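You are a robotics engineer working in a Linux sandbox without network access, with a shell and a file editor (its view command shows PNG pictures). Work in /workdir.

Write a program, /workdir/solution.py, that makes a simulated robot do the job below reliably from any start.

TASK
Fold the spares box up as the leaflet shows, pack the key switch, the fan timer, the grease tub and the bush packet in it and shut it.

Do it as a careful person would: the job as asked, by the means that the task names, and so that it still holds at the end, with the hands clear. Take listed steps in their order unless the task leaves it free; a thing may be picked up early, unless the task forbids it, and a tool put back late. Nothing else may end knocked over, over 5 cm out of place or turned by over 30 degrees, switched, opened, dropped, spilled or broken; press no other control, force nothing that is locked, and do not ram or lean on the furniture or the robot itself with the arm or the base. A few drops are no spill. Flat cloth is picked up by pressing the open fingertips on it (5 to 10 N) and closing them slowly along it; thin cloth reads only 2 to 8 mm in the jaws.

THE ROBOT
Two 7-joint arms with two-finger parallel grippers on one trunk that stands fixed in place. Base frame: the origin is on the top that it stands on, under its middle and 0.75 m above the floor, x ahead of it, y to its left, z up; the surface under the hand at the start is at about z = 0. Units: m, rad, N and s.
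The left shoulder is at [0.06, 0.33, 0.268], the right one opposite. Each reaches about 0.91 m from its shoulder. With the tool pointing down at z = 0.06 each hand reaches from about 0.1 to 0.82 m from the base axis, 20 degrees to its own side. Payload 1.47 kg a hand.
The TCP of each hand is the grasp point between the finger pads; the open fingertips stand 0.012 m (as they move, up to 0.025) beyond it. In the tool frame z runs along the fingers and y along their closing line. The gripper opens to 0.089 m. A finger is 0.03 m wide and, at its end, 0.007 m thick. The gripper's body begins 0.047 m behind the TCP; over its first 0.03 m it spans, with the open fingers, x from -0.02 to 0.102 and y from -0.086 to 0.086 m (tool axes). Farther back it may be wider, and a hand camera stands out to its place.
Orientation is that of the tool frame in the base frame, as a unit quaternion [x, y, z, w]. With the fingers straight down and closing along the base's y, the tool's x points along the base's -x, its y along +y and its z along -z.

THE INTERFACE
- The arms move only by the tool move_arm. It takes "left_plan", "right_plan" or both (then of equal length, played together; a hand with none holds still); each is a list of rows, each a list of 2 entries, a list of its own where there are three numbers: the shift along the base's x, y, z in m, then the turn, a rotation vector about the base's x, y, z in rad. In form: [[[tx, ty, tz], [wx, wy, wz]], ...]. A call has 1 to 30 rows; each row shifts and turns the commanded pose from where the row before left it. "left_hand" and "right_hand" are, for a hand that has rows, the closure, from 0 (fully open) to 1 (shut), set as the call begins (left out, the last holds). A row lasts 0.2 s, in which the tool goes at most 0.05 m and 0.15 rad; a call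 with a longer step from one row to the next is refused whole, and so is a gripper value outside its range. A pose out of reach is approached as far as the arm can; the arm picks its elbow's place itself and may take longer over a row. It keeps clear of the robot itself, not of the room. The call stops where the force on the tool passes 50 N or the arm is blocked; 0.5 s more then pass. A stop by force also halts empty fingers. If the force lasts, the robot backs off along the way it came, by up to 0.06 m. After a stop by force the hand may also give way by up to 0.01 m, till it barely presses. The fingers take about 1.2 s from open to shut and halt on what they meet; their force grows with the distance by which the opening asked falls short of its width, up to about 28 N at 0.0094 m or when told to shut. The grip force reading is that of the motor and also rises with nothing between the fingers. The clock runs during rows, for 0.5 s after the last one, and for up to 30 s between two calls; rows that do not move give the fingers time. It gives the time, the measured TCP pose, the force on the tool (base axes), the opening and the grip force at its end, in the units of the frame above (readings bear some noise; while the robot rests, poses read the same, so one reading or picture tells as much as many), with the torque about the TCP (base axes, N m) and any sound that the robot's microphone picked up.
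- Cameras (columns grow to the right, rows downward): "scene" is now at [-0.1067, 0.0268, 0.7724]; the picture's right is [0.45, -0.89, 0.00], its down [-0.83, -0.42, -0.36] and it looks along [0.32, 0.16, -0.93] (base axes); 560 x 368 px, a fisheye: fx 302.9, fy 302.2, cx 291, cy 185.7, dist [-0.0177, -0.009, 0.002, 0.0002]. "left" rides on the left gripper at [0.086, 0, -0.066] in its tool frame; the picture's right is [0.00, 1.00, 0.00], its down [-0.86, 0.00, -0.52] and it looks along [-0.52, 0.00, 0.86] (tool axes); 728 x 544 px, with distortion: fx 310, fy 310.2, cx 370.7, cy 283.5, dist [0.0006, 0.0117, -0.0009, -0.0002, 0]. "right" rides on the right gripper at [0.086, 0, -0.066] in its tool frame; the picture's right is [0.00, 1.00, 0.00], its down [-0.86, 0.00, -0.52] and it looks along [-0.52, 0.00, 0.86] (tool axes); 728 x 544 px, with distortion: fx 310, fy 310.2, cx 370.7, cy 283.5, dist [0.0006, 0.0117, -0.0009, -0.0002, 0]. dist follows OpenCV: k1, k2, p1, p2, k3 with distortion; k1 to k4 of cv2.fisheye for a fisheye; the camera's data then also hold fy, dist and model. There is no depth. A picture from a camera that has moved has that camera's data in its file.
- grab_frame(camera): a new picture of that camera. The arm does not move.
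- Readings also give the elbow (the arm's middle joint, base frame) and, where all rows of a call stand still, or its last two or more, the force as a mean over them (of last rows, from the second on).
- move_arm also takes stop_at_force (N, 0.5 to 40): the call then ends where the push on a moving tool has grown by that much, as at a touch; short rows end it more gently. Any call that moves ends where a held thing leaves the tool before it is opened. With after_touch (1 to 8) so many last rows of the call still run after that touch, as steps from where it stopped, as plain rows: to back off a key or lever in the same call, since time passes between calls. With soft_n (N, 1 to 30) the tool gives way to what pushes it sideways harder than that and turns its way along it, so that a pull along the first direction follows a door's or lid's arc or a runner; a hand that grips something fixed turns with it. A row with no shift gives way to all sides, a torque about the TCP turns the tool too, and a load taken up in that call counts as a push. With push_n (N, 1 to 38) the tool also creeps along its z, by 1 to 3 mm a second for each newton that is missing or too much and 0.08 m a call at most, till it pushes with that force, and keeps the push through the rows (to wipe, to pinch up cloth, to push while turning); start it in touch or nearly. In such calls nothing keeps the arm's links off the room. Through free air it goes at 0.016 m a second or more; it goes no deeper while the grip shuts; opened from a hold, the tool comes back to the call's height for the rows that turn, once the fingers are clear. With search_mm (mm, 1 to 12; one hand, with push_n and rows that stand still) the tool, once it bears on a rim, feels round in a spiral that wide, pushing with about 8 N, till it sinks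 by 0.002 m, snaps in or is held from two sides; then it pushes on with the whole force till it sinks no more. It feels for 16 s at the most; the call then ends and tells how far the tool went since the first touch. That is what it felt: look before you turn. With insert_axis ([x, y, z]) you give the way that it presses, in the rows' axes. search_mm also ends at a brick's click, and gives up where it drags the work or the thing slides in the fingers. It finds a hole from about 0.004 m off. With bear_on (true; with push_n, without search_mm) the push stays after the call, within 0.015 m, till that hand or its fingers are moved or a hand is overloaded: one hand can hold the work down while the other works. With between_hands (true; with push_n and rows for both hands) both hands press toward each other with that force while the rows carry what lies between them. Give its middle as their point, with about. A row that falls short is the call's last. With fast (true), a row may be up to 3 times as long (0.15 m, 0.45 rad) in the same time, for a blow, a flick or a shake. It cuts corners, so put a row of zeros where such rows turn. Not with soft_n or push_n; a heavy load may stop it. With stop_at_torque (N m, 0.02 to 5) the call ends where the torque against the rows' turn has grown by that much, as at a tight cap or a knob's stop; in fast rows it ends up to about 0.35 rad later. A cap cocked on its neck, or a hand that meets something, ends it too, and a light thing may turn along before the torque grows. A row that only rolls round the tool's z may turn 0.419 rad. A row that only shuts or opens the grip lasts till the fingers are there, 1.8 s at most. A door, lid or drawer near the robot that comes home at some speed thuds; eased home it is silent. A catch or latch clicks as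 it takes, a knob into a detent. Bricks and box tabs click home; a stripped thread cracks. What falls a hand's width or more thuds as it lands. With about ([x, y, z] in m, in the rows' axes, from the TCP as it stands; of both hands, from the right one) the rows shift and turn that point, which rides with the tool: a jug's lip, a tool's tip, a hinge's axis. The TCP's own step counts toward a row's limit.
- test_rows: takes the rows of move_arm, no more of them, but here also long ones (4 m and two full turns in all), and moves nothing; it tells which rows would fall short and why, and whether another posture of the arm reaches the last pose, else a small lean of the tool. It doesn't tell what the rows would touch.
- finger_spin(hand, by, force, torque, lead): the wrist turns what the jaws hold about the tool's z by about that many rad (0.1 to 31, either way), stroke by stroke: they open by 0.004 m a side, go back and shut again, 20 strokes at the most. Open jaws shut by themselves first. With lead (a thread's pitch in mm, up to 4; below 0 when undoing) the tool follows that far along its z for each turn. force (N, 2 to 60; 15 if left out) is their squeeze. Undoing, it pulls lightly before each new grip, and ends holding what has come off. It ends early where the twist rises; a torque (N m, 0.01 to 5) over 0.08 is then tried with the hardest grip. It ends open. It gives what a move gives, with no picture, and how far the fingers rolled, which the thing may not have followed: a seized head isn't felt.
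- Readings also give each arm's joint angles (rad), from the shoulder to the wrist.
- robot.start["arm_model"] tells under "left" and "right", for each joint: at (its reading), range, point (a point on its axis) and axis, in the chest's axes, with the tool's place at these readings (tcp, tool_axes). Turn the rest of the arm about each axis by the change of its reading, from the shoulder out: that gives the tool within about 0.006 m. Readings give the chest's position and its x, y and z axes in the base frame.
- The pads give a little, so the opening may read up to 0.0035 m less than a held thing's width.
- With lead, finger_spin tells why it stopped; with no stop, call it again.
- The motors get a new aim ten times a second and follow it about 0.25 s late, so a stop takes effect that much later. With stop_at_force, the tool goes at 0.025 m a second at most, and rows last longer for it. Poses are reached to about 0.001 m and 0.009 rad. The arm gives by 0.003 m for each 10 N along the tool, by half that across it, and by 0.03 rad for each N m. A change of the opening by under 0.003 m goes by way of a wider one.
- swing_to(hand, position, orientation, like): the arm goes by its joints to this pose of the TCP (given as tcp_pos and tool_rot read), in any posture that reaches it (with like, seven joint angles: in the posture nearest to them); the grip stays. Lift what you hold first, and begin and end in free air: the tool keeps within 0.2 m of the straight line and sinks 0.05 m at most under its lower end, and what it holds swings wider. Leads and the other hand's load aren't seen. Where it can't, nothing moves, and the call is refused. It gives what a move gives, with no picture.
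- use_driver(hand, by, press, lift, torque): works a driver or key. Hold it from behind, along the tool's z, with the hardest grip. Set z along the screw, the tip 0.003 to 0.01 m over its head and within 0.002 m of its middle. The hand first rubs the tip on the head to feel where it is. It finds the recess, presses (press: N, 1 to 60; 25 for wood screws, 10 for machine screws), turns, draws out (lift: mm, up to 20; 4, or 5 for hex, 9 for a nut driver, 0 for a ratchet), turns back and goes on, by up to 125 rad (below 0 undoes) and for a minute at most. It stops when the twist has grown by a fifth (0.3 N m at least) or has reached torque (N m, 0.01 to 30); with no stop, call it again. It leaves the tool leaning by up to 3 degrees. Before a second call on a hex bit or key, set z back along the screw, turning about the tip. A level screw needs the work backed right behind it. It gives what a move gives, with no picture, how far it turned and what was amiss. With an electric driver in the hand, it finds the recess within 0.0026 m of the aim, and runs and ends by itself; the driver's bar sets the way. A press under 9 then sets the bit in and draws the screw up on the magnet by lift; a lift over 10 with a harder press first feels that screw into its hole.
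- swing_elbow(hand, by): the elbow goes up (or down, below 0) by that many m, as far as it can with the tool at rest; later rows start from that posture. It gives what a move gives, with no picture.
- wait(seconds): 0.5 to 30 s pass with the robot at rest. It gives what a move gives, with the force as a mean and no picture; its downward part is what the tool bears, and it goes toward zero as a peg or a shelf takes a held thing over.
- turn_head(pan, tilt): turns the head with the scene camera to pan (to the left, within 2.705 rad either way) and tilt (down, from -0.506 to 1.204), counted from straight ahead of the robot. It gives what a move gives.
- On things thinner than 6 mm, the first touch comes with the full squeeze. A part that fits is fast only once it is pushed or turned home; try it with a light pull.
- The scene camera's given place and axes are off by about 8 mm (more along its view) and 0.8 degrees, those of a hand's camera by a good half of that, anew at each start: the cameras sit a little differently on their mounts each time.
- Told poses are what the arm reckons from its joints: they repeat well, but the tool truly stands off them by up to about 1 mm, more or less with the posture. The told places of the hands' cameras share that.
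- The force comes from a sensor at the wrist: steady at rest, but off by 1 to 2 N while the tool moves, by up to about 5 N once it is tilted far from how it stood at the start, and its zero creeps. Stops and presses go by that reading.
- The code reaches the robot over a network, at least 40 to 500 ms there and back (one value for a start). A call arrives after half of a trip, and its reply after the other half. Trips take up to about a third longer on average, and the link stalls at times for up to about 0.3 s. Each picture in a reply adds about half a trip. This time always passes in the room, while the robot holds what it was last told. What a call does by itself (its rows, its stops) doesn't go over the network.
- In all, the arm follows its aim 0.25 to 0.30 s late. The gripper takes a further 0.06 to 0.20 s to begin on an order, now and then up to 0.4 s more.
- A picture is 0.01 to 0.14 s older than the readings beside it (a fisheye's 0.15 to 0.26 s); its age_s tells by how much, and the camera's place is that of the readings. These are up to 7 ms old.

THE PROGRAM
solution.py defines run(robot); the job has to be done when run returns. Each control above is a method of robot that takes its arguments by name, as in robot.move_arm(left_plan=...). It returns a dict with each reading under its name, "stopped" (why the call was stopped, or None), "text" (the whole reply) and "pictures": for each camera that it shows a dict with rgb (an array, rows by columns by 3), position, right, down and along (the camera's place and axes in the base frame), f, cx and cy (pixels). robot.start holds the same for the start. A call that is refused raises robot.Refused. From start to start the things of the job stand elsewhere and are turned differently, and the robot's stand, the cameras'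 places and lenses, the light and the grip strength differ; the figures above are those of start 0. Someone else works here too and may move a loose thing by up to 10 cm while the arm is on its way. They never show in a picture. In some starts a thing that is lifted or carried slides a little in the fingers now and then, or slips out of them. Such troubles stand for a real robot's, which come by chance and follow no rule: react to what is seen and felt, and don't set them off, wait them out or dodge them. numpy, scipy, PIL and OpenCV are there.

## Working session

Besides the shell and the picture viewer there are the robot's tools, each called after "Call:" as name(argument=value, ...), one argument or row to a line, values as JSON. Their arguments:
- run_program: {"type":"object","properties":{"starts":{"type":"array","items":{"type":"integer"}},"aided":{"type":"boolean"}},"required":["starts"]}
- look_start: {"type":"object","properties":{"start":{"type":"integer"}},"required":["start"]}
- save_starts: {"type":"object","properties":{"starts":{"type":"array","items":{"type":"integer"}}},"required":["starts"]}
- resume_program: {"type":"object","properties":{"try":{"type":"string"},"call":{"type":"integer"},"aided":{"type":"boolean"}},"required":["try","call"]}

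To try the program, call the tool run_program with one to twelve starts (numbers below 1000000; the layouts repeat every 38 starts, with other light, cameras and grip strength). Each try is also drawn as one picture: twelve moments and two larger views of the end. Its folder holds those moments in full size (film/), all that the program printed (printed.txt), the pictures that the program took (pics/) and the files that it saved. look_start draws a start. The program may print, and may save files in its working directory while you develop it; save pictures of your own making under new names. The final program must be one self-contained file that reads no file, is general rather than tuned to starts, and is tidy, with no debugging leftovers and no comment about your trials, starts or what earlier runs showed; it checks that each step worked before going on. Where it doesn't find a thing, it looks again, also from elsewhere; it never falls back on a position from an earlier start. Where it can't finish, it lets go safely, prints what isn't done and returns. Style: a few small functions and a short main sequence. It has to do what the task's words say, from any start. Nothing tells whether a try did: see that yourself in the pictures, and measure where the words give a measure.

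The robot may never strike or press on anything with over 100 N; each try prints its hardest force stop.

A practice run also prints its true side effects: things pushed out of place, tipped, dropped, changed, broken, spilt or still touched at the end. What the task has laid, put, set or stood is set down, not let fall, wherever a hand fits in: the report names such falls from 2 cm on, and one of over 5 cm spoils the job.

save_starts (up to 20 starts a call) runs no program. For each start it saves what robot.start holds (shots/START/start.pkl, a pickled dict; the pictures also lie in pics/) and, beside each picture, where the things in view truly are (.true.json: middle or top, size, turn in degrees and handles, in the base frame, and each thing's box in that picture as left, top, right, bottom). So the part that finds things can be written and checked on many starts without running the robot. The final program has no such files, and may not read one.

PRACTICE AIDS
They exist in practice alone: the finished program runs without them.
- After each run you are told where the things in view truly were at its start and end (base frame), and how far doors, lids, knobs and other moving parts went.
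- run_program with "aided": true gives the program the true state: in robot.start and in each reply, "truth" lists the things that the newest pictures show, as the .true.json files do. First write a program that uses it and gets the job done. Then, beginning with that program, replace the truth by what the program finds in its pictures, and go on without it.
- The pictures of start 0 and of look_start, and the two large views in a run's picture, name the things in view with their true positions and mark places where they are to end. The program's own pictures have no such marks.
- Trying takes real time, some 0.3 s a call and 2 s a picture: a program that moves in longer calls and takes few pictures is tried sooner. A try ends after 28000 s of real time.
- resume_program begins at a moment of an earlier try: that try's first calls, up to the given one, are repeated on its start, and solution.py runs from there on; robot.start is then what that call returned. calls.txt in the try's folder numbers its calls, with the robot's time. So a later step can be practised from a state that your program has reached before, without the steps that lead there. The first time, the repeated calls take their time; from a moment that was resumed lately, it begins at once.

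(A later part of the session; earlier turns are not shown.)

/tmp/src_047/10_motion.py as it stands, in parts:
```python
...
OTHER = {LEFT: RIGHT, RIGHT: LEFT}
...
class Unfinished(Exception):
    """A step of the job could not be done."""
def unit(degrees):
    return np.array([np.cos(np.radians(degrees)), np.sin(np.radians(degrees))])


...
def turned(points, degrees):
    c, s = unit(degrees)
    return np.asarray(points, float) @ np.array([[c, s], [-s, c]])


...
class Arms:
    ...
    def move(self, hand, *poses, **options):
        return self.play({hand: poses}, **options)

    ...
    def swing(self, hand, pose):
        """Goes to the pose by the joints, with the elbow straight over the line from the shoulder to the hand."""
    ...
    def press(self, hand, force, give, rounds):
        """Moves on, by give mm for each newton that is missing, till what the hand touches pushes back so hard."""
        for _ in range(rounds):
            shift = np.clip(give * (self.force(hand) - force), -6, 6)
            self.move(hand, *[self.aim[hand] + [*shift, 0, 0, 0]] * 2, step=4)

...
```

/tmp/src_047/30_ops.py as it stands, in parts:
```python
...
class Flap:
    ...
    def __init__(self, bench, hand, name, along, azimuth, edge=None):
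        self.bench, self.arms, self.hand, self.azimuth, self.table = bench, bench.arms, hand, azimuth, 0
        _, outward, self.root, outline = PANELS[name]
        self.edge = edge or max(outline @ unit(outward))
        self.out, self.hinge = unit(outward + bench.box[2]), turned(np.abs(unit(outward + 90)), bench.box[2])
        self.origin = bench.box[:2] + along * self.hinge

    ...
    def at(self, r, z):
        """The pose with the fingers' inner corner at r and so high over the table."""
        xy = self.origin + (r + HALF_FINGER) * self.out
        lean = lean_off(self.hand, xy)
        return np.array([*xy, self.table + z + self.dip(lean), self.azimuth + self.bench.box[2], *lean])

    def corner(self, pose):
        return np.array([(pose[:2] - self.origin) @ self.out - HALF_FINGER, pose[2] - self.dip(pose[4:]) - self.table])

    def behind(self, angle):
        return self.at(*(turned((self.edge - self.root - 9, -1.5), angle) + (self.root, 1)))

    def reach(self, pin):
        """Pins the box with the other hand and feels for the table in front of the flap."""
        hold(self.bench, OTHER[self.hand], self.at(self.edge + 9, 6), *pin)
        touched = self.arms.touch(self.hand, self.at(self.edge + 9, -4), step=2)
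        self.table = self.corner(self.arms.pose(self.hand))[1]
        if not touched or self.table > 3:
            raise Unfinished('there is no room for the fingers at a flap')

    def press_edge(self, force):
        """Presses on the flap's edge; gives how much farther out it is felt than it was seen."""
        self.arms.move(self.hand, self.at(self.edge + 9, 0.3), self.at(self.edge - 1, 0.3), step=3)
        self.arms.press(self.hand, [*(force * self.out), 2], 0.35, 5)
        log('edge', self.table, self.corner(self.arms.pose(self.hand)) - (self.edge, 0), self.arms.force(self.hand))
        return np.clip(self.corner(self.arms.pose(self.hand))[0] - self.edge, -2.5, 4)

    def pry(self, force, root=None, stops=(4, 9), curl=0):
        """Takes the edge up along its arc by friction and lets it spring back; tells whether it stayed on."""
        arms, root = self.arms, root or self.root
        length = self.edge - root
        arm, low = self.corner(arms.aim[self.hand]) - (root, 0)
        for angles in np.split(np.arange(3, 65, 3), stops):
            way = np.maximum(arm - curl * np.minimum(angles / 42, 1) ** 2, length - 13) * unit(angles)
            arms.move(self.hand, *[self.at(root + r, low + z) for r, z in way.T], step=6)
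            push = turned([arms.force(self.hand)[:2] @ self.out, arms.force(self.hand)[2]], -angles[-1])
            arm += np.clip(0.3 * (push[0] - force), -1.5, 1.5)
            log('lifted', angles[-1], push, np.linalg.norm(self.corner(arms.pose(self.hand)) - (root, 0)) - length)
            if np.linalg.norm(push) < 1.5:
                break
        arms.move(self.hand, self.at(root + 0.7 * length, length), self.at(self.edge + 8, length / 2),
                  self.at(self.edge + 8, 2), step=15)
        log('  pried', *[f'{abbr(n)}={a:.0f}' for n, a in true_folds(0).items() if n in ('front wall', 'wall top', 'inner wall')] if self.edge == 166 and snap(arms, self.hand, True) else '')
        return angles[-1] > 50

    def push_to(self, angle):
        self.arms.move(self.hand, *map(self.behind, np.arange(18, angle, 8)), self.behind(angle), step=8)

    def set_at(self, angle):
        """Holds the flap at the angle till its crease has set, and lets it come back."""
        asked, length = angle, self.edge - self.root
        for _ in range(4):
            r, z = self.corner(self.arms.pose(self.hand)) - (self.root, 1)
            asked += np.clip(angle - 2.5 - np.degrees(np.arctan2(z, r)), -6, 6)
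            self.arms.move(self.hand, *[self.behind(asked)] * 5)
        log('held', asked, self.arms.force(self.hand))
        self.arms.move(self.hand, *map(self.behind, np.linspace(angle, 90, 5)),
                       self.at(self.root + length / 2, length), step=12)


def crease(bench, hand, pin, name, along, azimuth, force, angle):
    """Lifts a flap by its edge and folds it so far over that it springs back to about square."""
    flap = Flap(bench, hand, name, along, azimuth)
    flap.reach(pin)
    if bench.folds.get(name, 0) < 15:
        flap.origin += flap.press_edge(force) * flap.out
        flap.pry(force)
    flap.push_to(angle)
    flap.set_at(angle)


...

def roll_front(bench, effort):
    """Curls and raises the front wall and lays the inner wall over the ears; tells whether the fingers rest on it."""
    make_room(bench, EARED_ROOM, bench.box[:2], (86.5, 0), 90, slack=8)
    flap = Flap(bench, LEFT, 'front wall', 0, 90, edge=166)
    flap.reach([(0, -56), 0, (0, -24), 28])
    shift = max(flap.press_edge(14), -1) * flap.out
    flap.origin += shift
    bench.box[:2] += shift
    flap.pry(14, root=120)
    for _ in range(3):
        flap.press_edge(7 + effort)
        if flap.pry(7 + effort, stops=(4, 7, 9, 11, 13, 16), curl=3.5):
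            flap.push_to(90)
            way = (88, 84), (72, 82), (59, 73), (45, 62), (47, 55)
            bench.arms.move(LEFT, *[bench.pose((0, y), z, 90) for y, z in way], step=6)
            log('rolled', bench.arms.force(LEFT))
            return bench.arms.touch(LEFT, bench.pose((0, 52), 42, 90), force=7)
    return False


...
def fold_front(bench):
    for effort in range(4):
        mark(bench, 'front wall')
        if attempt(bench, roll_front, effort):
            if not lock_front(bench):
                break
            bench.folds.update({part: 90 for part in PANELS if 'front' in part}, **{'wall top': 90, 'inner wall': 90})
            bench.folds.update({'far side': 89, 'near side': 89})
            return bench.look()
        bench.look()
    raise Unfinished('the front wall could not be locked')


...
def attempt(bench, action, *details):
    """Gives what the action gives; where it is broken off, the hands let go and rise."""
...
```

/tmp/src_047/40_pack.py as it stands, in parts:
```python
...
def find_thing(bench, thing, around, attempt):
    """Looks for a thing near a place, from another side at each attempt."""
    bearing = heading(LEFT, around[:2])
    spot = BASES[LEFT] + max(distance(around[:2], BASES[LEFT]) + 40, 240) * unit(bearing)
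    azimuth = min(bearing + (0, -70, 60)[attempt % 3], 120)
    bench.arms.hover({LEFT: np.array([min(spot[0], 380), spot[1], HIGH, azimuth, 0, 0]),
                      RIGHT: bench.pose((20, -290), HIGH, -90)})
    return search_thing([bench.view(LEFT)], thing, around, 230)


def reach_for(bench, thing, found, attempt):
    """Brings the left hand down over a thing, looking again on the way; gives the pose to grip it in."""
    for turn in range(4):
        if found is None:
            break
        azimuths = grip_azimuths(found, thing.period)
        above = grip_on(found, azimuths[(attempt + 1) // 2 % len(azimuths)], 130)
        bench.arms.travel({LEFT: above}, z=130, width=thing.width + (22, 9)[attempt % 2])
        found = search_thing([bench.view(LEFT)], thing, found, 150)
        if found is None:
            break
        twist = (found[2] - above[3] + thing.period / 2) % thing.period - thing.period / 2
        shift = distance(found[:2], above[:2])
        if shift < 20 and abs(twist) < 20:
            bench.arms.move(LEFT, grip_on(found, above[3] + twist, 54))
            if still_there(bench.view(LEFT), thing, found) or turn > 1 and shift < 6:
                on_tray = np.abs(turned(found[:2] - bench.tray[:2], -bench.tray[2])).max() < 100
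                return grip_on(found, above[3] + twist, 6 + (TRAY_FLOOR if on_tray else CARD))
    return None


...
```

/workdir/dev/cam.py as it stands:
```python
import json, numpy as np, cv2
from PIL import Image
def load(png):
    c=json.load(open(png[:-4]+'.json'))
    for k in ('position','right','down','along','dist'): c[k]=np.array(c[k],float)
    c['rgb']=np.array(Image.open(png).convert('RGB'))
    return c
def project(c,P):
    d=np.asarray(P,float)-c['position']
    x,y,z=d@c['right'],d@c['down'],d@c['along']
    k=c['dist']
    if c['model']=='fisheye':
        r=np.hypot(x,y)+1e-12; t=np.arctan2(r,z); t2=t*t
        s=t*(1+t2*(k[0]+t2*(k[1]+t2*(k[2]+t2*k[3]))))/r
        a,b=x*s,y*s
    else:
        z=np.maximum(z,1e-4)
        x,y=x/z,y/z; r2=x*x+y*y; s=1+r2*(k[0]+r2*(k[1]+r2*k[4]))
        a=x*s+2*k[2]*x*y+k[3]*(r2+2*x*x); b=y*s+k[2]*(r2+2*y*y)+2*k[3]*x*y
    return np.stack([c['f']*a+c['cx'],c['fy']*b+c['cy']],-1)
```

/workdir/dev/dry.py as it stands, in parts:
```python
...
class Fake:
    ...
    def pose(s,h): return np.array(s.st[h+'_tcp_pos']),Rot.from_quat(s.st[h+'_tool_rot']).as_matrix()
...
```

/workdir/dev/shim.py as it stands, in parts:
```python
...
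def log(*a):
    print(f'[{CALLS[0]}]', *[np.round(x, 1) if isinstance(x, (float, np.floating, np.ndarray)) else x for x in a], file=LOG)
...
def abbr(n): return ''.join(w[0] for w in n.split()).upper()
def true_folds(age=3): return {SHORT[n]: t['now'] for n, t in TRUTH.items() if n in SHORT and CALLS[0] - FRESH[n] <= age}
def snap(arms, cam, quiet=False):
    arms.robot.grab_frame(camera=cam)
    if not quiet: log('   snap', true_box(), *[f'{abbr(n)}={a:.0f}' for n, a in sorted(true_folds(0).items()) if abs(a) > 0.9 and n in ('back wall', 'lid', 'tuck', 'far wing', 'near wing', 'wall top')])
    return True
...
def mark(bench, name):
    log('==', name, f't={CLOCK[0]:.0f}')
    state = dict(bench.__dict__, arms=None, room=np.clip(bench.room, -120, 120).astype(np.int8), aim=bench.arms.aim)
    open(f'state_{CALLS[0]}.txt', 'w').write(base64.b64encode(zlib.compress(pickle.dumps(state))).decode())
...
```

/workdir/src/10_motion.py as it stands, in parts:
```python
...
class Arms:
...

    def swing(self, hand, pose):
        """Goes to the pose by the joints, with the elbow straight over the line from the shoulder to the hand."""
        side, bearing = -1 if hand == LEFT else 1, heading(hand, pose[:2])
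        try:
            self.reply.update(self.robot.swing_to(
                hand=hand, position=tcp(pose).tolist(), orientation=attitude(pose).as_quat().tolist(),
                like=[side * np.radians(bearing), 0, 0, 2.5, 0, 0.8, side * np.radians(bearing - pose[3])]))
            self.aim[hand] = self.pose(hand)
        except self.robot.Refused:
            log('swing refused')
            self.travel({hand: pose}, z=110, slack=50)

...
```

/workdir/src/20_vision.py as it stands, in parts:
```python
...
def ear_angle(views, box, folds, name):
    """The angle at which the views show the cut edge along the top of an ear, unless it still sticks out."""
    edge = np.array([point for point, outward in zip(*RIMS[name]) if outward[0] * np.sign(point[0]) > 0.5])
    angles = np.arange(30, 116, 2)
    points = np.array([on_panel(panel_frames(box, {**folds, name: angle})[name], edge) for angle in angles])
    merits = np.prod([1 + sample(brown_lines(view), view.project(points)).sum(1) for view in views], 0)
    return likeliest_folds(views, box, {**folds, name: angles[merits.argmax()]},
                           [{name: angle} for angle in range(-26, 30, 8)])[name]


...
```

```bash
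cd /workdir && python3 - <<'E'
p='src/20_vision.py'; s=open(p).read()
s=s.replace("for angle in range(-26, 30, 8)])[name]","for angle in range(-34, 30, 8)])[name]"); open(p,'w').write(s)
p='src/30_ops.py'; s=open(p).read()
old=s[s.index("    def pry(self, force"):s.index("    def push_to(self")]
new='''    def swing(self, angles, shorter=0):
        """Takes the edge along its arc through these angles, on a radius so much shorter than the first one."""
        arm, low = self.pressed - (self.root, 0)
        way = np.maximum(arm - shorter, self.length - 13) * unit(np.array(angles))
        self.arms.move(self.hand, *[self.at(self.root + r, low + z) for r, z in way.T], step=6)

    def loosen(self):
        """Takes the edge up a little and eases it back, which leaves it standing just off the table."""
        self.swing([*range(3, 21, 3), 18, 18, *range(18, 0, -3)])
        self.arms.move(self.hand, self.at(self.edge + 4, 4), step=1.5)
        log('  loosened', *[f'{abbr(n)}={a:.1f}' for n, a in sorted(true_folds(0).items()) if n in ('front wall', 'wall top', 'inner wall')] if self.edge == 166 and snap(self.arms, self.hand, True) else '')

    def pry(self, force, stops=(4, 9), curl=0):
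        """Takes the edge up by friction and lets it spring back; tells whether it stayed on the fingers."""
        arms, shorter = self.arms, 0
        for angles in np.split(np.arange(3, 65, 3), stops):
            self.swing(angles, shorter + curl * np.minimum(angles / 42, 1) ** 2)
            push = turned([arms.force(self.hand)[:2] @ self.out, arms.force(self.hand)[2]], -angles[-1])
            shorter -= np.clip(0.3 * (push[0] - force), -1.5, 1.5)
            log('lifted', angles[-1], push, np.linalg.norm(self.corner(arms.pose(self.hand)) - (self.root, 0)) - self.length)
            if angles[-1] > 25 and np.linalg.norm(push) < 1.3:
                break
        arms.move(self.hand, self.at(self.root + 0.7 * self.length, self.length),
                  self.at(self.edge + 8, self.length / 2), self.at(self.edge + 8, 2), step=15)
        log('  pried', *[f'{abbr(n)}={a:.1f}' for n, a in sorted(true_folds(0).items()) if n in ('front wall', 'wall top', 'inner wall')] if self.edge == 166 and snap(arms, self.hand, True) else '')
        return angles[-1] > 45

'''
s=s.replace(old,new)
s=s.replace("""        self.edge = edge or max(outline @ unit(outward))
""","""        self.edge = edge or max(outline @ unit(outward))
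        self.length, self.pressed = self.edge - self.root, None
""")
s=s.replace("turned((self.edge - self.root - 9, -1.5), angle)","turned((self.length - 9, -1.5), angle)")
old=s[s.index("    def press_edge(self, force)"):s.index("    def swing(self")]
new='''    def press_edge(self, force):
        """Presses on the flap's edge."""
        self.arms.move(self.hand, self.at(self.edge + 9, 0.3), self.at(self.edge - 1, 0.3), step=3)
        self.arms.press(self.hand, [*(force * self.out), 2], 0.35, 5)
        log('edge', self.table, self.corner(self.arms.pose(self.hand)) - (self.edge, 0), self.arms.force(self.hand))
        self.pressed = self.corner(self.arms.aim[self.hand])

    def feel_edge(self, force, least):
        """Presses on the edge and takes its place from the feel; gives the shift from where it was seen."""
        self.press_edge(force)
        off = np.clip(self.corner(self.arms.pose(self.hand))[0] - self.edge, least, 4)
        self.origin += off * self.out
        self.pressed[0] -= off
        return off * self.out

'''
s=s.replace(old,new)
s=s.replace("""        if not touched or self.table > 3:
            raise Unfinished('there is no room for the fingers at a flap')
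""","""        if not touched or self.table > 3 or self.arms.force(OTHER[self.hand])[2] < 12:
            raise Unfinished('the fingers did not get to a flap')
""")
s=s.replace("""        asked, length = angle, self.edge - self.root
""","""        asked = angle
""").replace("self.at(self.root + length / 2, length), step=12)","self.at(self.root + self.length / 2, self.length), step=12)")
s=s.replace("""    if bench.folds.get(name, 0) < 15:
        flap.origin += flap.press_edge(force) * flap.out
""","""    if bench.folds.get(name, 0) < 45:
        flap.feel_edge(force, -2.5)
""")
old=s[s.index("    shift = max(flap.press_edge(14)"):s.index("            flap.push_to(90)")]
new='''    bench.box[:2] += flap.feel_edge(8, -1)
    flap.loosen()
    for force in (7, 9, 11):
        flap.press_edge(force)
        if flap.pry(force, stops=(4, 7, 9, 11, 13, 16), curl=3.5):
'''
s=s.replace(old,new)
s=s.replace('''def roll_front(bench, effort):
    """Curls and raises''','''def roll_front(bench):
    """Raises''')
s=s.replace("""    for effort in range(4):
        mark(bench, 'front wall')
        if attempt(bench, roll_front, effort):""","""    for _ in range(4):
        mark(bench, 'front wall')
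        if attempt(bench, roll_front):""")
open(p,'w').write(s)
p='src/40_pack.py'; s=open(p).read()
s=s.replace("for turn in range(4)","for look in range(4)").replace("or turn > 1","or look > 1").replace("at each attempt","at each try").replace("attempt","tries")
open(p,'w').write(s)
E
bash dev/mk.sh; timeout 500 python3 dev/dry.py 0 2>&1 | tail -5; grep -n "def test\|force" dev/dry.py | head
```

```text
layout 0 s/046_start0
Stopped, as the front wall could not be locked. Not done: fold the box, pack it, shut it.
   calls 154 clock 291 [(300, -120, 0), (325, -115, 0), (325, -115, -5)]
15:        stop='stop_at_force' in kw; s.st['clock']+=0.6+0.2*n
30:        return dict(s.st,stopped='touch' if stop else None,text='',truth=[],heard='click click' if kw.get('stop_at_force')==25 else '')
38:    S.Arms.force=lambda s,h: np.array([0,0,7.]); S.Bench.view=lambda s,c: None; S.Bench.update=lambda s,v,r=None,slack=0: True; S.fit_box=lambda v,b,f,slack: (b,f,1)
```

```bash
cd /workdir && sed -i 's/np.array(\[0,0,7.\]);/np.array([0,0,20. if s.aim[h][2]<35 else 7.]);/' dev/dry.py; timeout 500 python3 dev/dry.py 0 2>&1 | tail -5; rm -rf /tmp/src_048; cp -r src /tmp/src_048
```

```text
layout 0 s/046_start0
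   calls 401 clock 743 [(300, -120, 0), (325, -115, 0), (325, -116, -5), (305, -10, 0), (350, 10, 0)]
```

Call:
run_program(
  starts=[2,3,4,6,8,9,11,22,27,29,12,14],
  aided=true,
)

```text
start 2: the program ran to its end; ended at 878 s after 512 calls; force stops 0; side effects: none; picture: runs/048_start2/film.png
truly, at the start (base frame, m): spares box middle [0.274, -0.196, 0.002], turned 178.0 degrees; key switch middle [0.286, 0.229, 0.022], turned -137.0 degrees; spares box inside top [0.274, -0.197, 0.003], turned 178.0 degrees; fan timer middle [0.358, 0.173, 0.024], turned -137.0 degrees; grease tub middle [0.291, 0.105, 0.022], turned -137.0 degrees; bush packet middle [0.218, 0.159, 0.019], turned -47.0 degrees; spares tray middle [0.294, 0.168, 0.007], turned -137.0 degrees; fan vane middle [0.442, -0.05, 0.655], turned 0.0 degrees; spares box inner wall middle [0.28, -0.05, 0.002], turned to 0.0 degrees (shut 90.0, open 0.0); spares box wall top middle [0.279, -0.075, 0.002], turned to -0.0 degrees (shut 90.0, open 0.0); fan vane middle [0.442, -0.12, 0.655], turned 0.0 degrees; spares box front wall middle [0.278, -0.101, 0.002], turned to -0.0 degrees (shut 90.0, open 0.0); fan vane middle [0.442, 0.02, 0.655], turned 0.0 degrees; spares box left front ear middle [0.387, -0.104, 0.002], turned to -0.0 degrees (shut 90.0, open 0.0); rim cap middle [0.442, 0.09, 0.645], turned -90.0 degrees; fan vane middle [0.442, -0.19, 0.655], turned 0.0 degrees
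truly, at the end (base frame, m): spares box inside top [0.357, -0.051, 0.003], turned 180.0 degrees; spares box wall top middle [0.358, 0.02, 0.047], turned to 84.3 degrees (shut 90.0, open 0.0); spares box lid middle [0.357, -0.055, 0.045], turned to 92.5 degrees (shut 90.0, open 0.0); spares box lid flap middle [0.358, 0.012, 0.025], turned to 87.5 degrees (shut 90.0, open 0.0); spares box inner wall middle [0.358, 0.016, 0.025], turned to 94.7 degrees (shut 90.0, open 0.0); spares box front wall middle [0.358, 0.023, 0.024], turned to 89.4 degrees (shut 90.0, open 0.0); spares box back wall middle [0.357, -0.121, 0.024], turned to 88.7 degrees (shut 90.0, open 0.0); spares box right lid wing middle [0.275, -0.052, 0.028], turned to 87.6 degrees (shut 90.0, open 0.0); spares box left lid wing middle [0.44, -0.053, 0.028], turned to 87.6 degrees (shut 90.0, open 0.0); spares box right side middle [0.27, -0.048, 0.024], turned to 89.3 degrees (shut 90.0, open 0.0); spares box left side middle [0.444, -0.05, 0.024], turned to 89.4 degrees (shut 90.0, open 0.0); box leaflet middle [0.583, -0.294, 0.133], turned -92.0 degrees; spares tray middle [0.294, 0.168, 0.007], turned -137.0 degrees; rim cap middle [0.442, 0.09, 0.645], turned -90.0 degrees; fan vane middle [0.442, 0.02, 0.655], turned 0.0 degrees; fan vane middle [0.442, -0.19, 0.655], turned 0.0 degrees
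truly, parts that move: spares box inner wall turns from 90 (shut) to 0 (open) degrees: 0 at the start, 0 to 109.2 on the way, 94.7 at the end; spares box wall top turns from 90 (shut) to 0 (open) degrees: -0 at the start, -0.1 to 97.7 on the way, 84.3 at the end; spares box front wall turns from 90 (shut) to 0 (open) degrees: -0 at the start, -0 to 92.2 on the way, 89.4 at the end; spares box left front ear turns from 90 (shut) to 0 (open) degrees: -0 at the start, -27.9 to 169.8 on the way, 89.6 at the end; spares box right front ear turns from 90 (shut) to 0 (open) degrees: -0 at the start, -25.9 to 149.9 on the way, 89.6 at the end; spares box left side turns from 90 (shut) to 0 (open) degrees: 0 at the start, 0 to 146.7 on the way, 89.4 at the end; spares box right side turns from 90 (shut) to 0 (open) degrees: 0 at the start, -0.1 to 145.4 on the way, 89.3 at the end; spares box back wall turns from 90 (shut) to 0 (open) degrees: -0 at the start, -0.2 to 90.7 on the way, 88.7 at the end

start 3: the program ran to its end; ended at 1016 s after 530 calls; force stops 0; side effects: none; picture: runs/048_start3/film.png
truly, at the start (base frame, m): spares box middle [0.221, -0.109, 0.002], turned 142.0 degrees; key switch middle [0.323, 0.34, 0.022], turned 168.0 degrees; spares box inside top [0.22, -0.111, 0.003], turned 142.0 degrees; fan timer middle [0.319, 0.249, 0.024], turned 168.0 degrees; grease tub middle [0.225, 0.264, 0.022], turned 168.0 degrees; bush packet middle [0.228, 0.356, 0.019], turned -102.0 degrees; spares box inner wall middle [0.311, 0.005, 0.002], turned to 0.0 degrees (shut 90.0, open 0.0); spares tray middle [0.279, 0.298, 0.007], turned 168.0 degrees; spares box left front ear middle [0.366, -0.101, 0.002], turned to -0.0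 degrees (shut 90.0, open 0.0); spares box wall top middle [0.295, -0.015, 0.002], turned to -0.0 degrees (shut 90.0, open 0.0); box leaflet middle [0.577, -0.153, 0.133], turned -88.0 degrees; spares box front wall middle [0.279, -0.035, 0.002], turned to -0.0 degrees (shut 90.0, open 0.0); fan vane middle [0.442, -0.02, 0.655], turned 0.0 degrees; fan vane middle [0.442, 0.05, 0.655], turned 0.0 degrees; spares box left side middle [0.307, -0.177, 0.002], turned to 0.0 degrees (shut 90.0, open 0.0); fan vane middle [0.442, -0.09, 0.655], turned 0.0 degrees
truly, at the end (base frame, m): spares box inside top [0.355, 0.056, 0.003], turned 180.0 degrees; spares box wall top middle [0.356, 0.127, 0.047], turned to 86.1 degrees (shut 90.0, open 0.0); spares box lid middle [0.355, 0.051, 0.047], turned to 92.2 degrees (shut 90.0, open 0.0); spares box lid flap middle [0.356, 0.118, 0.029], turned to 87.3 degrees (shut 90.0, open 0.0); spares box inner wall middle [0.356, 0.123, 0.025], turned to 93.0 degrees (shut 90.0, open 0.0); spares box front wall middle [0.356, 0.13, 0.024], turned to 89.4 degrees (shut 90.0, open 0.0); spares box back wall middle [0.355, -0.015, 0.024], turned to 87.4 degrees (shut 90.0, open 0.0); spares box right lid wing middle [0.273, 0.054, 0.03], turned to 87.5 degrees (shut 90.0, open 0.0); spares box left lid wing middle [0.438, 0.054, 0.03], turned to 87.6 degrees (shut 90.0, open 0.0); spares box right side middle [0.269, 0.058, 0.024], turned to 89.4 degrees (shut 90.0, open 0.0); spares box left side middle [0.442, 0.058, 0.024], turned to 89.5 degrees (shut 90.0, open 0.0); box leaflet middle [0.577, -0.153, 0.133], turned -88.0 degrees; spares tray middle [0.279, 0.298, 0.007], turned 168.0 degrees; rim cap middle [0.442, 0.19, 0.645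], turned -90.0 degrees; fan vane middle [0.442, 0.12, 0.655], turned 0.0 degrees; fan vane middle [0.442, -0.09, 0.655], turned 0.0 degrees
truly, parts that move: spares box inner wall turns from 90 (shut) to 0 (open) degrees: 0 at the start, 0 to 108.8 on the way, 93 at the end; spares box left front ear turns from 90 (shut) to 0 (open) degrees: -0 at the start, -27.9 to 171 on the way, 89.6 at the end; spares box wall top turns from 90 (shut) to 0 (open) degrees: -0 at the start, -0.1 to 97.8 on the way, 86.1 at the end; spares box front wall turns from 90 (shut) to 0 (open) degrees: -0 at the start, -0.1 to 91.9 on the way, 89.4 at the end; spares box left side turns from 90 (shut) to 0 (open) degrees: 0 at the start, 0 to 146.7 on the way, 89.5 at the end; spares box right front ear turns from 90 (shut) to 0 (open) degrees: -0 at the start, -24.7 to 156 on the way, 89.6 at the end; spares box right side turns from 90 (shut) to 0 (open) degrees: 0 at the start, 0 to 144.9 on the way, 89.4 at the end; spares box back wall turns from 90 (shut) to 0 (open) degrees: -0 at the start, -0.2 to 90.7 on the way, 87.4 at the end

start 4: the program ran to its end; ended at 956 s after 564 calls; force stops 0; side effects: none; picture: runs/048_start4/film.png
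truly, at the start (base frame, m): spares box middle [0.211, 0.158, 0.002], turned 138.0 degrees; key switch middle [0.248, 0.66, 0.022], turned -153.0 degrees; spares box inside top [0.21, 0.157, 0.003], turned 138.0 degrees; fan timer middle [0.303, 0.587, 0.024], turned -153.0 degrees; grease tub middle [0.22, 0.539, 0.022], turned -153.0 degrees; bush packet middle [0.164, 0.611, 0.019], turned -63.0 degrees; box leaflet middle [0.575, 0.168, 0.133], turned -99.0 degrees; spares box left side middle [0.292, 0.085, 0.002], turned to 0.0 degrees (shut 90.0, open 0.0); spares box left front ear middle [0.356, 0.157, 0.002], turned to -0.0 degrees (shut 90.0, open 0.0); spares tray middle [0.24, 0.599, 0.007], turned -153.0 degrees; spares box left back ear middle [0.229, 0.016, 0.002], turned to 0.0 degrees (shut 90.0, open 0.0); rim cap middle [0.442, 0.07, 0.645], turned -90.0 degrees; rim cap middle [0.442, 0.025, 0.645], turned -90.0 degrees; rim cap middle [0.442, -0.02, 0.645], turned -90.0 degrees; fan vane middle [0.442, 0.14, 0.655], turned 0.0 degrees; spares box front wall middle [0.274, 0.228, 0.002], turned to -0.0 degrees (shut 90.0, open 0.0)
truly, at the end (base frame, m): spares box wall top middle [0.346, 0.259, 0.047], turned to 86.0 degrees (shut 90.0, open 0.0); spares box lid middle [0.345, 0.183, 0.048], turned to 91.6 degrees (shut 90.0, open 0.0); spares box lid flap middle [0.346, 0.25, 0.031], turned to 87.7 degrees (shut 90.0, open 0.0); spares box inner wall middle [0.346, 0.255, 0.025], turned to 93.1 degrees (shut 90.0, open 0.0); spares box front wall middle [0.346, 0.262, 0.024], turned to 89.4 degrees (shut 90.0, open 0.0); spares box right lid wing middle [0.263, 0.187, 0.031], turned to 90.1 degrees (shut 90.0, open 0.0); spares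 box back wall middle [0.344, 0.117, 0.024], turned to 87.2 degrees (shut 90.0, open 0.0); spares box left lid wing middle [0.428, 0.185, 0.031], turned to 87.5 degrees (shut 90.0, open 0.0); spares box right side middle [0.258, 0.191, 0.024], turned to 89.2 degrees (shut 90.0, open 0.0); spares box left side middle [0.432, 0.189, 0.024], turned to 89.4 degrees (shut 90.0, open 0.0); box leaflet middle [0.575, 0.168, 0.133], turned -99.0 degrees; blue work shorts middle [0.391, -0.255, 0.029], its own corners (two of the hem, then the upper outer ends) [[0.356, -0.301, 0.002], [0.452, -0.29, 0.001], [0.458, -0.296, 0.035], [0.391, -0.342, 0.001]], the middle of its top edge [0.479, -0.243, 0.055], 24% lying open; rim cap middle [0.442, 0.025, 0.645], turned -90.0 degrees; rim cap middle [0.442, 0.07, 0.645], turned -90.0 degrees; rim cap middle [0.442, -0.02, 0.645], turned -90.0 degrees; fan vane middle [0.442, 0.21, 0.655], turned 0.0 degrees
truly, parts that move: spares box left side turns from 90 (shut) to 0 (open) degrees: 0 at the start, 0 to 146.6 on the way, 89.4 at the end; spares box left front ear turns from 90 (shut) to 0 (open) degrees: -0 at the start, -27.9 to 170.6 on the way, 89.6 at the end; spares box left back ear turns from 90 (shut) to 0 (open) degrees: 0 at the start, -27.9 to 168.4 on the way, 90 at the end; spares box front wall turns from 90 (shut) to 0 (open) degrees: -0 at the start, -0 to 92.3 on the way, 89.4 at the end; spares box back wall turns from 90 (shut) to 0 (open) degrees: -0 at the start, -0.8 to 90.7 on the way, 87.2 at the end; spares box left lid wing turns from 90 (shut) to 0 (open) degrees: 0 at the start, -0.3 to 150 on the way, 87.5 at the end; spares box wall top turns from 90 (shut) to 0 (open) degrees: -0 at the start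, -0.1 to 98.2 on the way, 86 at the end; spares box inner wall turns from 90 (shut) to 0 (open) degrees: 0 at the start, 0 to 109.3 on the way, 93.1 at the end

start 6: the program ran to its end; ended at 1073 s after 620 calls; force stops 0; side effects: none; picture: runs/048_start6/film.png
truly, at the start (base frame, m): spares box middle [0.257, -0.278, 0.002], turned 127.0 degrees; key switch middle [0.248, 0.07, 0.022], turned 70.0 degrees; spares box inside top [0.256, -0.279, 0.003], turned 127.0 degrees; fan timer middle [0.158, 0.086, 0.024], turned 70.0 degrees; grease tub middle [0.186, 0.178, 0.022], turned 70.0 degrees; bush packet middle [0.276, 0.163, 0.019], turned 160.0 degrees; box leaflet middle [0.589, -0.277, 0.133], turned -95.0 degrees; spares box left front ear middle [0.4, -0.307, 0.002], turned to -0.0 degrees (shut 90.0, open 0.0); spares box left side middle [0.322, -0.365, 0.002], turned to 0.0 degrees (shut 90.0, open 0.0); spares tray middle [0.213, 0.12, 0.007], turned 70.0 degrees; spares box wall top middle [0.353, -0.206, 0.002], turned to -0.0 degrees (shut 90.0, open 0.0); spares box front wall middle [0.332, -0.221, 0.002], turned to -0.0 degrees (shut 90.0, open 0.0); spares box inner wall middle [0.373, -0.19, 0.002], turned to 0.0 degrees (shut 90.0, open 0.0); spares box right front ear middle [0.269, -0.132, 0.002], turned to -0.0 degrees (shut 90.0, open 0.0); rim cap middle [0.442, -0.33, 0.645], turned -90.0 degrees; rim cap middle [0.442, -0.375, 0.645], turned -90.0 degrees
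truly, at the end (base frame, m): spares box inside top [0.358, -0.102, 0.003], turned 178.0 degrees; spares box wall top middle [0.36, -0.032, 0.047], turned to 84.9 degrees (shut 90.0, open 0.0); spares box lid middle [0.358, -0.107, 0.045], turned to 93.3 degrees (shut 90.0, open 0.0); spares box lid flap middle [0.36, -0.04, 0.026], turned to 86.5 degrees (shut 90.0, open 0.0); spares box inner wall middle [0.36, -0.036, 0.025], turned to 94.2 degrees (shut 90.0, open 0.0); spares box front wall middle [0.36, -0.029, 0.024], turned to 89.4 degrees (shut 90.0, open 0.0); spares box back wall middle [0.356, -0.173, 0.024], turned to 87.8 degrees (shut 90.0, open 0.0); spares box right lid wing middle [0.275, -0.102, 0.028], turned to 87.7 degrees (shut 90.0, open 0.0); spares box left lid wing middle [0.441, -0.107, 0.028], turned to 87.6 degrees (shut 90.0, open 0.0); spares box right side middle [0.271, -0.098, 0.024], turned to 89.5 degrees (shut 90.0, open 0.0); spares box left side middle [0.445, -0.103, 0.024], turned to 89.8 degrees (shut 90.0, open 0.0); box leaflet middle [0.604, -0.275, 0.133], turned -98.0 degrees; spares tray middle [0.213, 0.12, 0.007], turned 70.0 degrees; rim cap middle [0.442, -0.33, 0.645], turned -90.0 degrees; fan vane middle [0.442, -0.05, 0.655], turned 0.0 degrees; fan vane middle [0.442, -0.26, 0.655], turned 0.0 degrees
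truly, parts that move: spares box left front ear turns from 90 (shut) to 0 (open) degrees: -0 at the start, -27.9 to 166 on the way, 89.6 at the end; spares box left side turns from 90 (shut) to 0 (open) degrees: 0 at the start, 0 to 146.7 on the way, 89.8 at the end; spares box wall top turns from 90 (shut) to 0 (open) degrees: -0 at the start, -0.1 to 97.5 on the way, 84.9 at the end; spares box front wall turns from 90 (shut) to 0 (open) degrees: -0 at the start, -0 to 91.6 on the way, 89.4 at the end; spares box inner wall turns from 90 (shut) to 0 (open) degrees: 0 at the start, 0 to 108.6 on the way, 94.2 at the end; spares box right front ear turns from 90 (shut) to 0 (open) degrees: -0 at the start, -22.5 to 150.7 on the way, 89.6 at the end; spares box left back ear turns from 90 (shut) to 0 (open) degrees: 0 at the start, -27.9 to 170.3 on the way, 93.6 at the end; spares box back wall turns from 90 (shut) to 0 (open) degrees: -0 at the start, -0.4 to 90.8 on the way, 87.8 at the end

start 8: the program ran to its end; ended at 1165 s after 547 calls; force stops 0; side effects: none; picture: runs/048_start8/film.png
truly, at the start (base frame, m): spares box middle [0.224, -0.205, 0.002], turned 161.0 degrees; key switch middle [0.228, 0.234, 0.022], turned -82.0 degrees; spares box inside top [0.224, -0.207, 0.003], turned 161.0 degrees; fan timer middle [0.315, 0.261, 0.024], turned -82.0 degrees; grease tub middle [0.334, 0.168, 0.022], turned -82.0 degrees; bush packet middle [0.247, 0.138, 0.019], turned 8.0 degrees; box leaflet middle [0.601, -0.227, 0.133], turned -86.0 degrees; spares box left front ear middle [0.359, -0.149, 0.002], turned to -0.0 degrees (shut 90.0, open 0.0); spares box left side middle [0.327, -0.241, 0.002], turned to 0.0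 degrees (shut 90.0, open 0.0); spares box inner wall middle [0.271, -0.067, 0.002], turned to 0.0 degrees (shut 90.0, open 0.0); spares box wall top middle [0.263, -0.091, 0.002], turned to -0.0 degrees (shut 90.0, open 0.0); spares box front wall middle [0.255, -0.116, 0.002], turned to -0.0 degrees (shut 90.0, open 0.0); spares tray middle [0.283, 0.206, 0.007], turned -82.0 degrees; rim cap middle [0.442, 0.18, 0.645], turned -90.0 degrees; rim cap middle [0.442, 0.135, 0.645], turned -90.0 degrees; rim cap middle [0.442, 0.09, 0.645], turned -90.0 degrees
truly, at the end (base frame, m): spares box wall top middle [0.359, 0.07, 0.047], turned to 85.6 degrees (shut 90.0, open 0.0); spares box lid middle [0.357, -0.006, 0.049], turned to 91.1 degrees (shut 90.0, open 0.0); spares box lid flap middle [0.359, 0.062, 0.033], turned to 88.1 degrees (shut 90.0, open 0.0); spares box inner wall middle [0.359, 0.066, 0.025], turned to 93.5 degrees (shut 90.0, open 0.0); spares box front wall middle [0.359, 0.074, 0.024], turned to 89.4 degrees (shut 90.0, open 0.0); spares box back wall middle [0.356, -0.071, 0.024], turned to 87.0 degrees (shut 90.0, open 0.0); spares box left lid wing middle [0.44, -0.004, 0.032], turned to 87.5 degrees (shut 90.0, open 0.0); spares box right lid wing middle [0.275, 0.0, 0.032], turned to 87.5 degrees (shut 90.0, open 0.0); spares box left side middle [0.444, 0.0, 0.024], turned to 89.3 degrees (shut 90.0, open 0.0); spares box right side middle [0.271, 0.004, 0.024], turned to 89.2 degrees (shut 90.0, open 0.0); spares tray middle [0.283, 0.206, 0.007], turned -82.0 degrees; box leaflet middle [0.601, -0.227, 0.133], turned -86.0 degrees; rim cap middle [0.442, 0.09, 0.645], turned -90.0 degrees; rim cap middle [0.442, 0.135, 0.645], turned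 -90.0 degrees; fan vane middle [0.442, 0.02, 0.655], turned 0.0 degrees; fan vane middle [0.442, -0.12, 0.655], turned 0.0 degrees
truly, parts that move: spares box left front ear turns from 90 (shut) to 0 (open) degrees: -0 at the start, -27.9 to 167.8 on the way, 89.6 at the end; spares box left side turns from 90 (shut) to 0 (open) degrees: 0 at the start, 0 to 146.7 on the way, 89.3 at the end; spares box inner wall turns from 90 (shut) to 0 (open) degrees: 0 at the start, 0 to 108.2 on the way, 93.5 at the end; spares box wall top turns from 90 (shut) to 0 (open) degrees: -0 at the start, -0.1 to 97.4 on the way, 85.6 at the end; spares box front wall turns from 90 (shut) to 0 (open) degrees: -0 at the start, -0 to 91.9 on the way, 89.4 at the end; spares box right front ear turns from 90 (shut) to 0 (open) degrees: -0 at the start, -27.9 to 151.9 on the way, 89.6 at the end; spares box right side turns from 90 (shut) to 0 (open) degrees: 0 at the start, 0 to 146.6 on the way, 89.2 at the end; spares box left back ear turns from 90 (shut) to 0 (open) degrees: 0 at the start, -27.9 to 167.2 on the way, 89.3 at the end

start 9: the program ran to its end; ended at 934 s after 540 calls; force stops 0; side effects: none; picture: runs/048_start9/film.png
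truly, at the start (base frame, m): spares box middle [0.197, -0.093, 0.002], turned -55.0 degrees; key switch middle [0.314, 0.282, 0.022], turned 70.0 degrees; spares box inside top [0.198, -0.092, 0.003], turned -55.0 degrees; fan timer middle [0.224, 0.299, 0.024], turned 70.0 degrees; grease tub middle [0.252, 0.39, 0.022], turned 70.0 degrees; bush packet middle [0.343, 0.375, 0.019], turned 160.0 degrees; spares box lid flap middle [0.417, 0.059, 0.002], turned to 0.0 degrees (shut 90.0, open 0.0); spares box lid middle [0.348, 0.011, 0.002], turned to 0.0 degrees (shut 90.0, open 0.0); box leaflet middle [0.597, 0.117, 0.133], turned -92.0 degrees; spares box right lid wing middle [0.406, -0.069, 0.002], turned to 0.0 degrees (shut 90.0, open 0.0); spares box left lid wing middle [0.294, 0.094, 0.002], turned to 0.0 degrees (shut 90.0, open 0.0); spares box back wall middle [0.274, -0.04, 0.002], turned to -0.0 degrees (shut 90.0, open 0.0); spares box right back ear middle [0.336, -0.13, 0.002], turned to 0.0 degrees (shut 90.0, open 0.0); spares box left back ear middle [0.212, 0.05, 0.002], turned to 0.0 degrees (shut 90.0, open 0.0); spares tray middle [0.279, 0.332, 0.007], turned 70.0 degrees; fan vane middle [0.442, 0.01, 0.655], turned 0.0 degrees
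truly, at the end (base frame, m): spares box middle [0.353, 0.06, 0.002], turned -180.0 degrees; spares box inside top [0.353, 0.058, 0.003], turned -180.0 degrees; spares box wall top middle [0.353, 0.128, 0.047], turned to 86.3 degrees (shut 90.0, open 0.0); spares box lid middle [0.353, 0.054, 0.043], turned to 93.0 degrees (shut 90.0, open 0.0); spares box inner wall middle [0.353, 0.124, 0.025], turned to 92.8 degrees (shut 90.0, open 0.0); spares box front wall middle [0.353, 0.132, 0.024], turned to 89.4 degrees (shut 90.0, open 0.0); spares box lid flap middle [0.353, 0.121, 0.022], turned to 87.1 degrees (shut 90.0, open 0.0); spares box back wall middle [0.354, -0.012, 0.024], turned to 89.6 degrees (shut 90.0, open 0.0); spares box right lid wing middle [0.271, 0.056, 0.026], turned to 87.6 degrees (shut 90.0, open 0.0); spares box left lid wing middle [0.436, 0.057, 0.026], turned to 87.6 degrees (shut 90.0, open 0.0); spares box right side middle [0.267, 0.06, 0.024], turned to 89.5 degrees (shut 90.0, open 0.0); spares box left side middle [0.44, 0.06, 0.024], turned to 89.7 degrees (shut 90.0, open 0.0); box leaflet middle [0.6, 0.117, 0.133], turned -91.0 degrees; spares tray middle [0.279, 0.332, 0.007], turned 70.0 degrees; rim cap middle [0.442, -0.13, 0.645], turned -90.0 degrees; rim cap middle [0.442, -0.175, 0.645], turned -90.0 degrees
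truly, parts that move: spares box lid flap turns from 90 (shut) to 0 (open) degrees: 0 at the start, 0 to 135.6 on the way, 87.1 at the end; spares box lid turns from 90 (shut) to 0 (open) degrees: 0 at the start, -0.2 to 93 on the way, 93 at the end; spares box right lid wing turns from 90 (shut) to 0 (open) degrees: 0 at the start, -0.1 to 146.9 on the way, 87.6 at the end; spares box left lid wing turns from 90 (shut) to 0 (open) degrees: 0 at the start, 0 to 148.8 on the way, 87.6 at the end; spares box back wall turns from 90 (shut) to 0 (open) degrees: -0 at the start, -0.2 to 90.8 on the way, 89.6 at the end; spares box right back ear turns from 90 (shut) to 0 (open) degrees: 0 at the start, -26.3 to 157.3 on the way, 89.5 at the end; spares box left back ear turns from 90 (shut) to 0 (open) degrees: 0 at the start, -28 to 168.5 on the way, 94.8 at the end; spares box left side turns from 90 (shut) to 0 (open) degrees: 0 at the start, 0 to 146.8 on the way, 89.7 at the end

start 11: the program ran to its end; ended at 1226 s after 622 calls; force stops 1, the hardest at 50 N; side effects: none; picture: runs/048_start11/film.png
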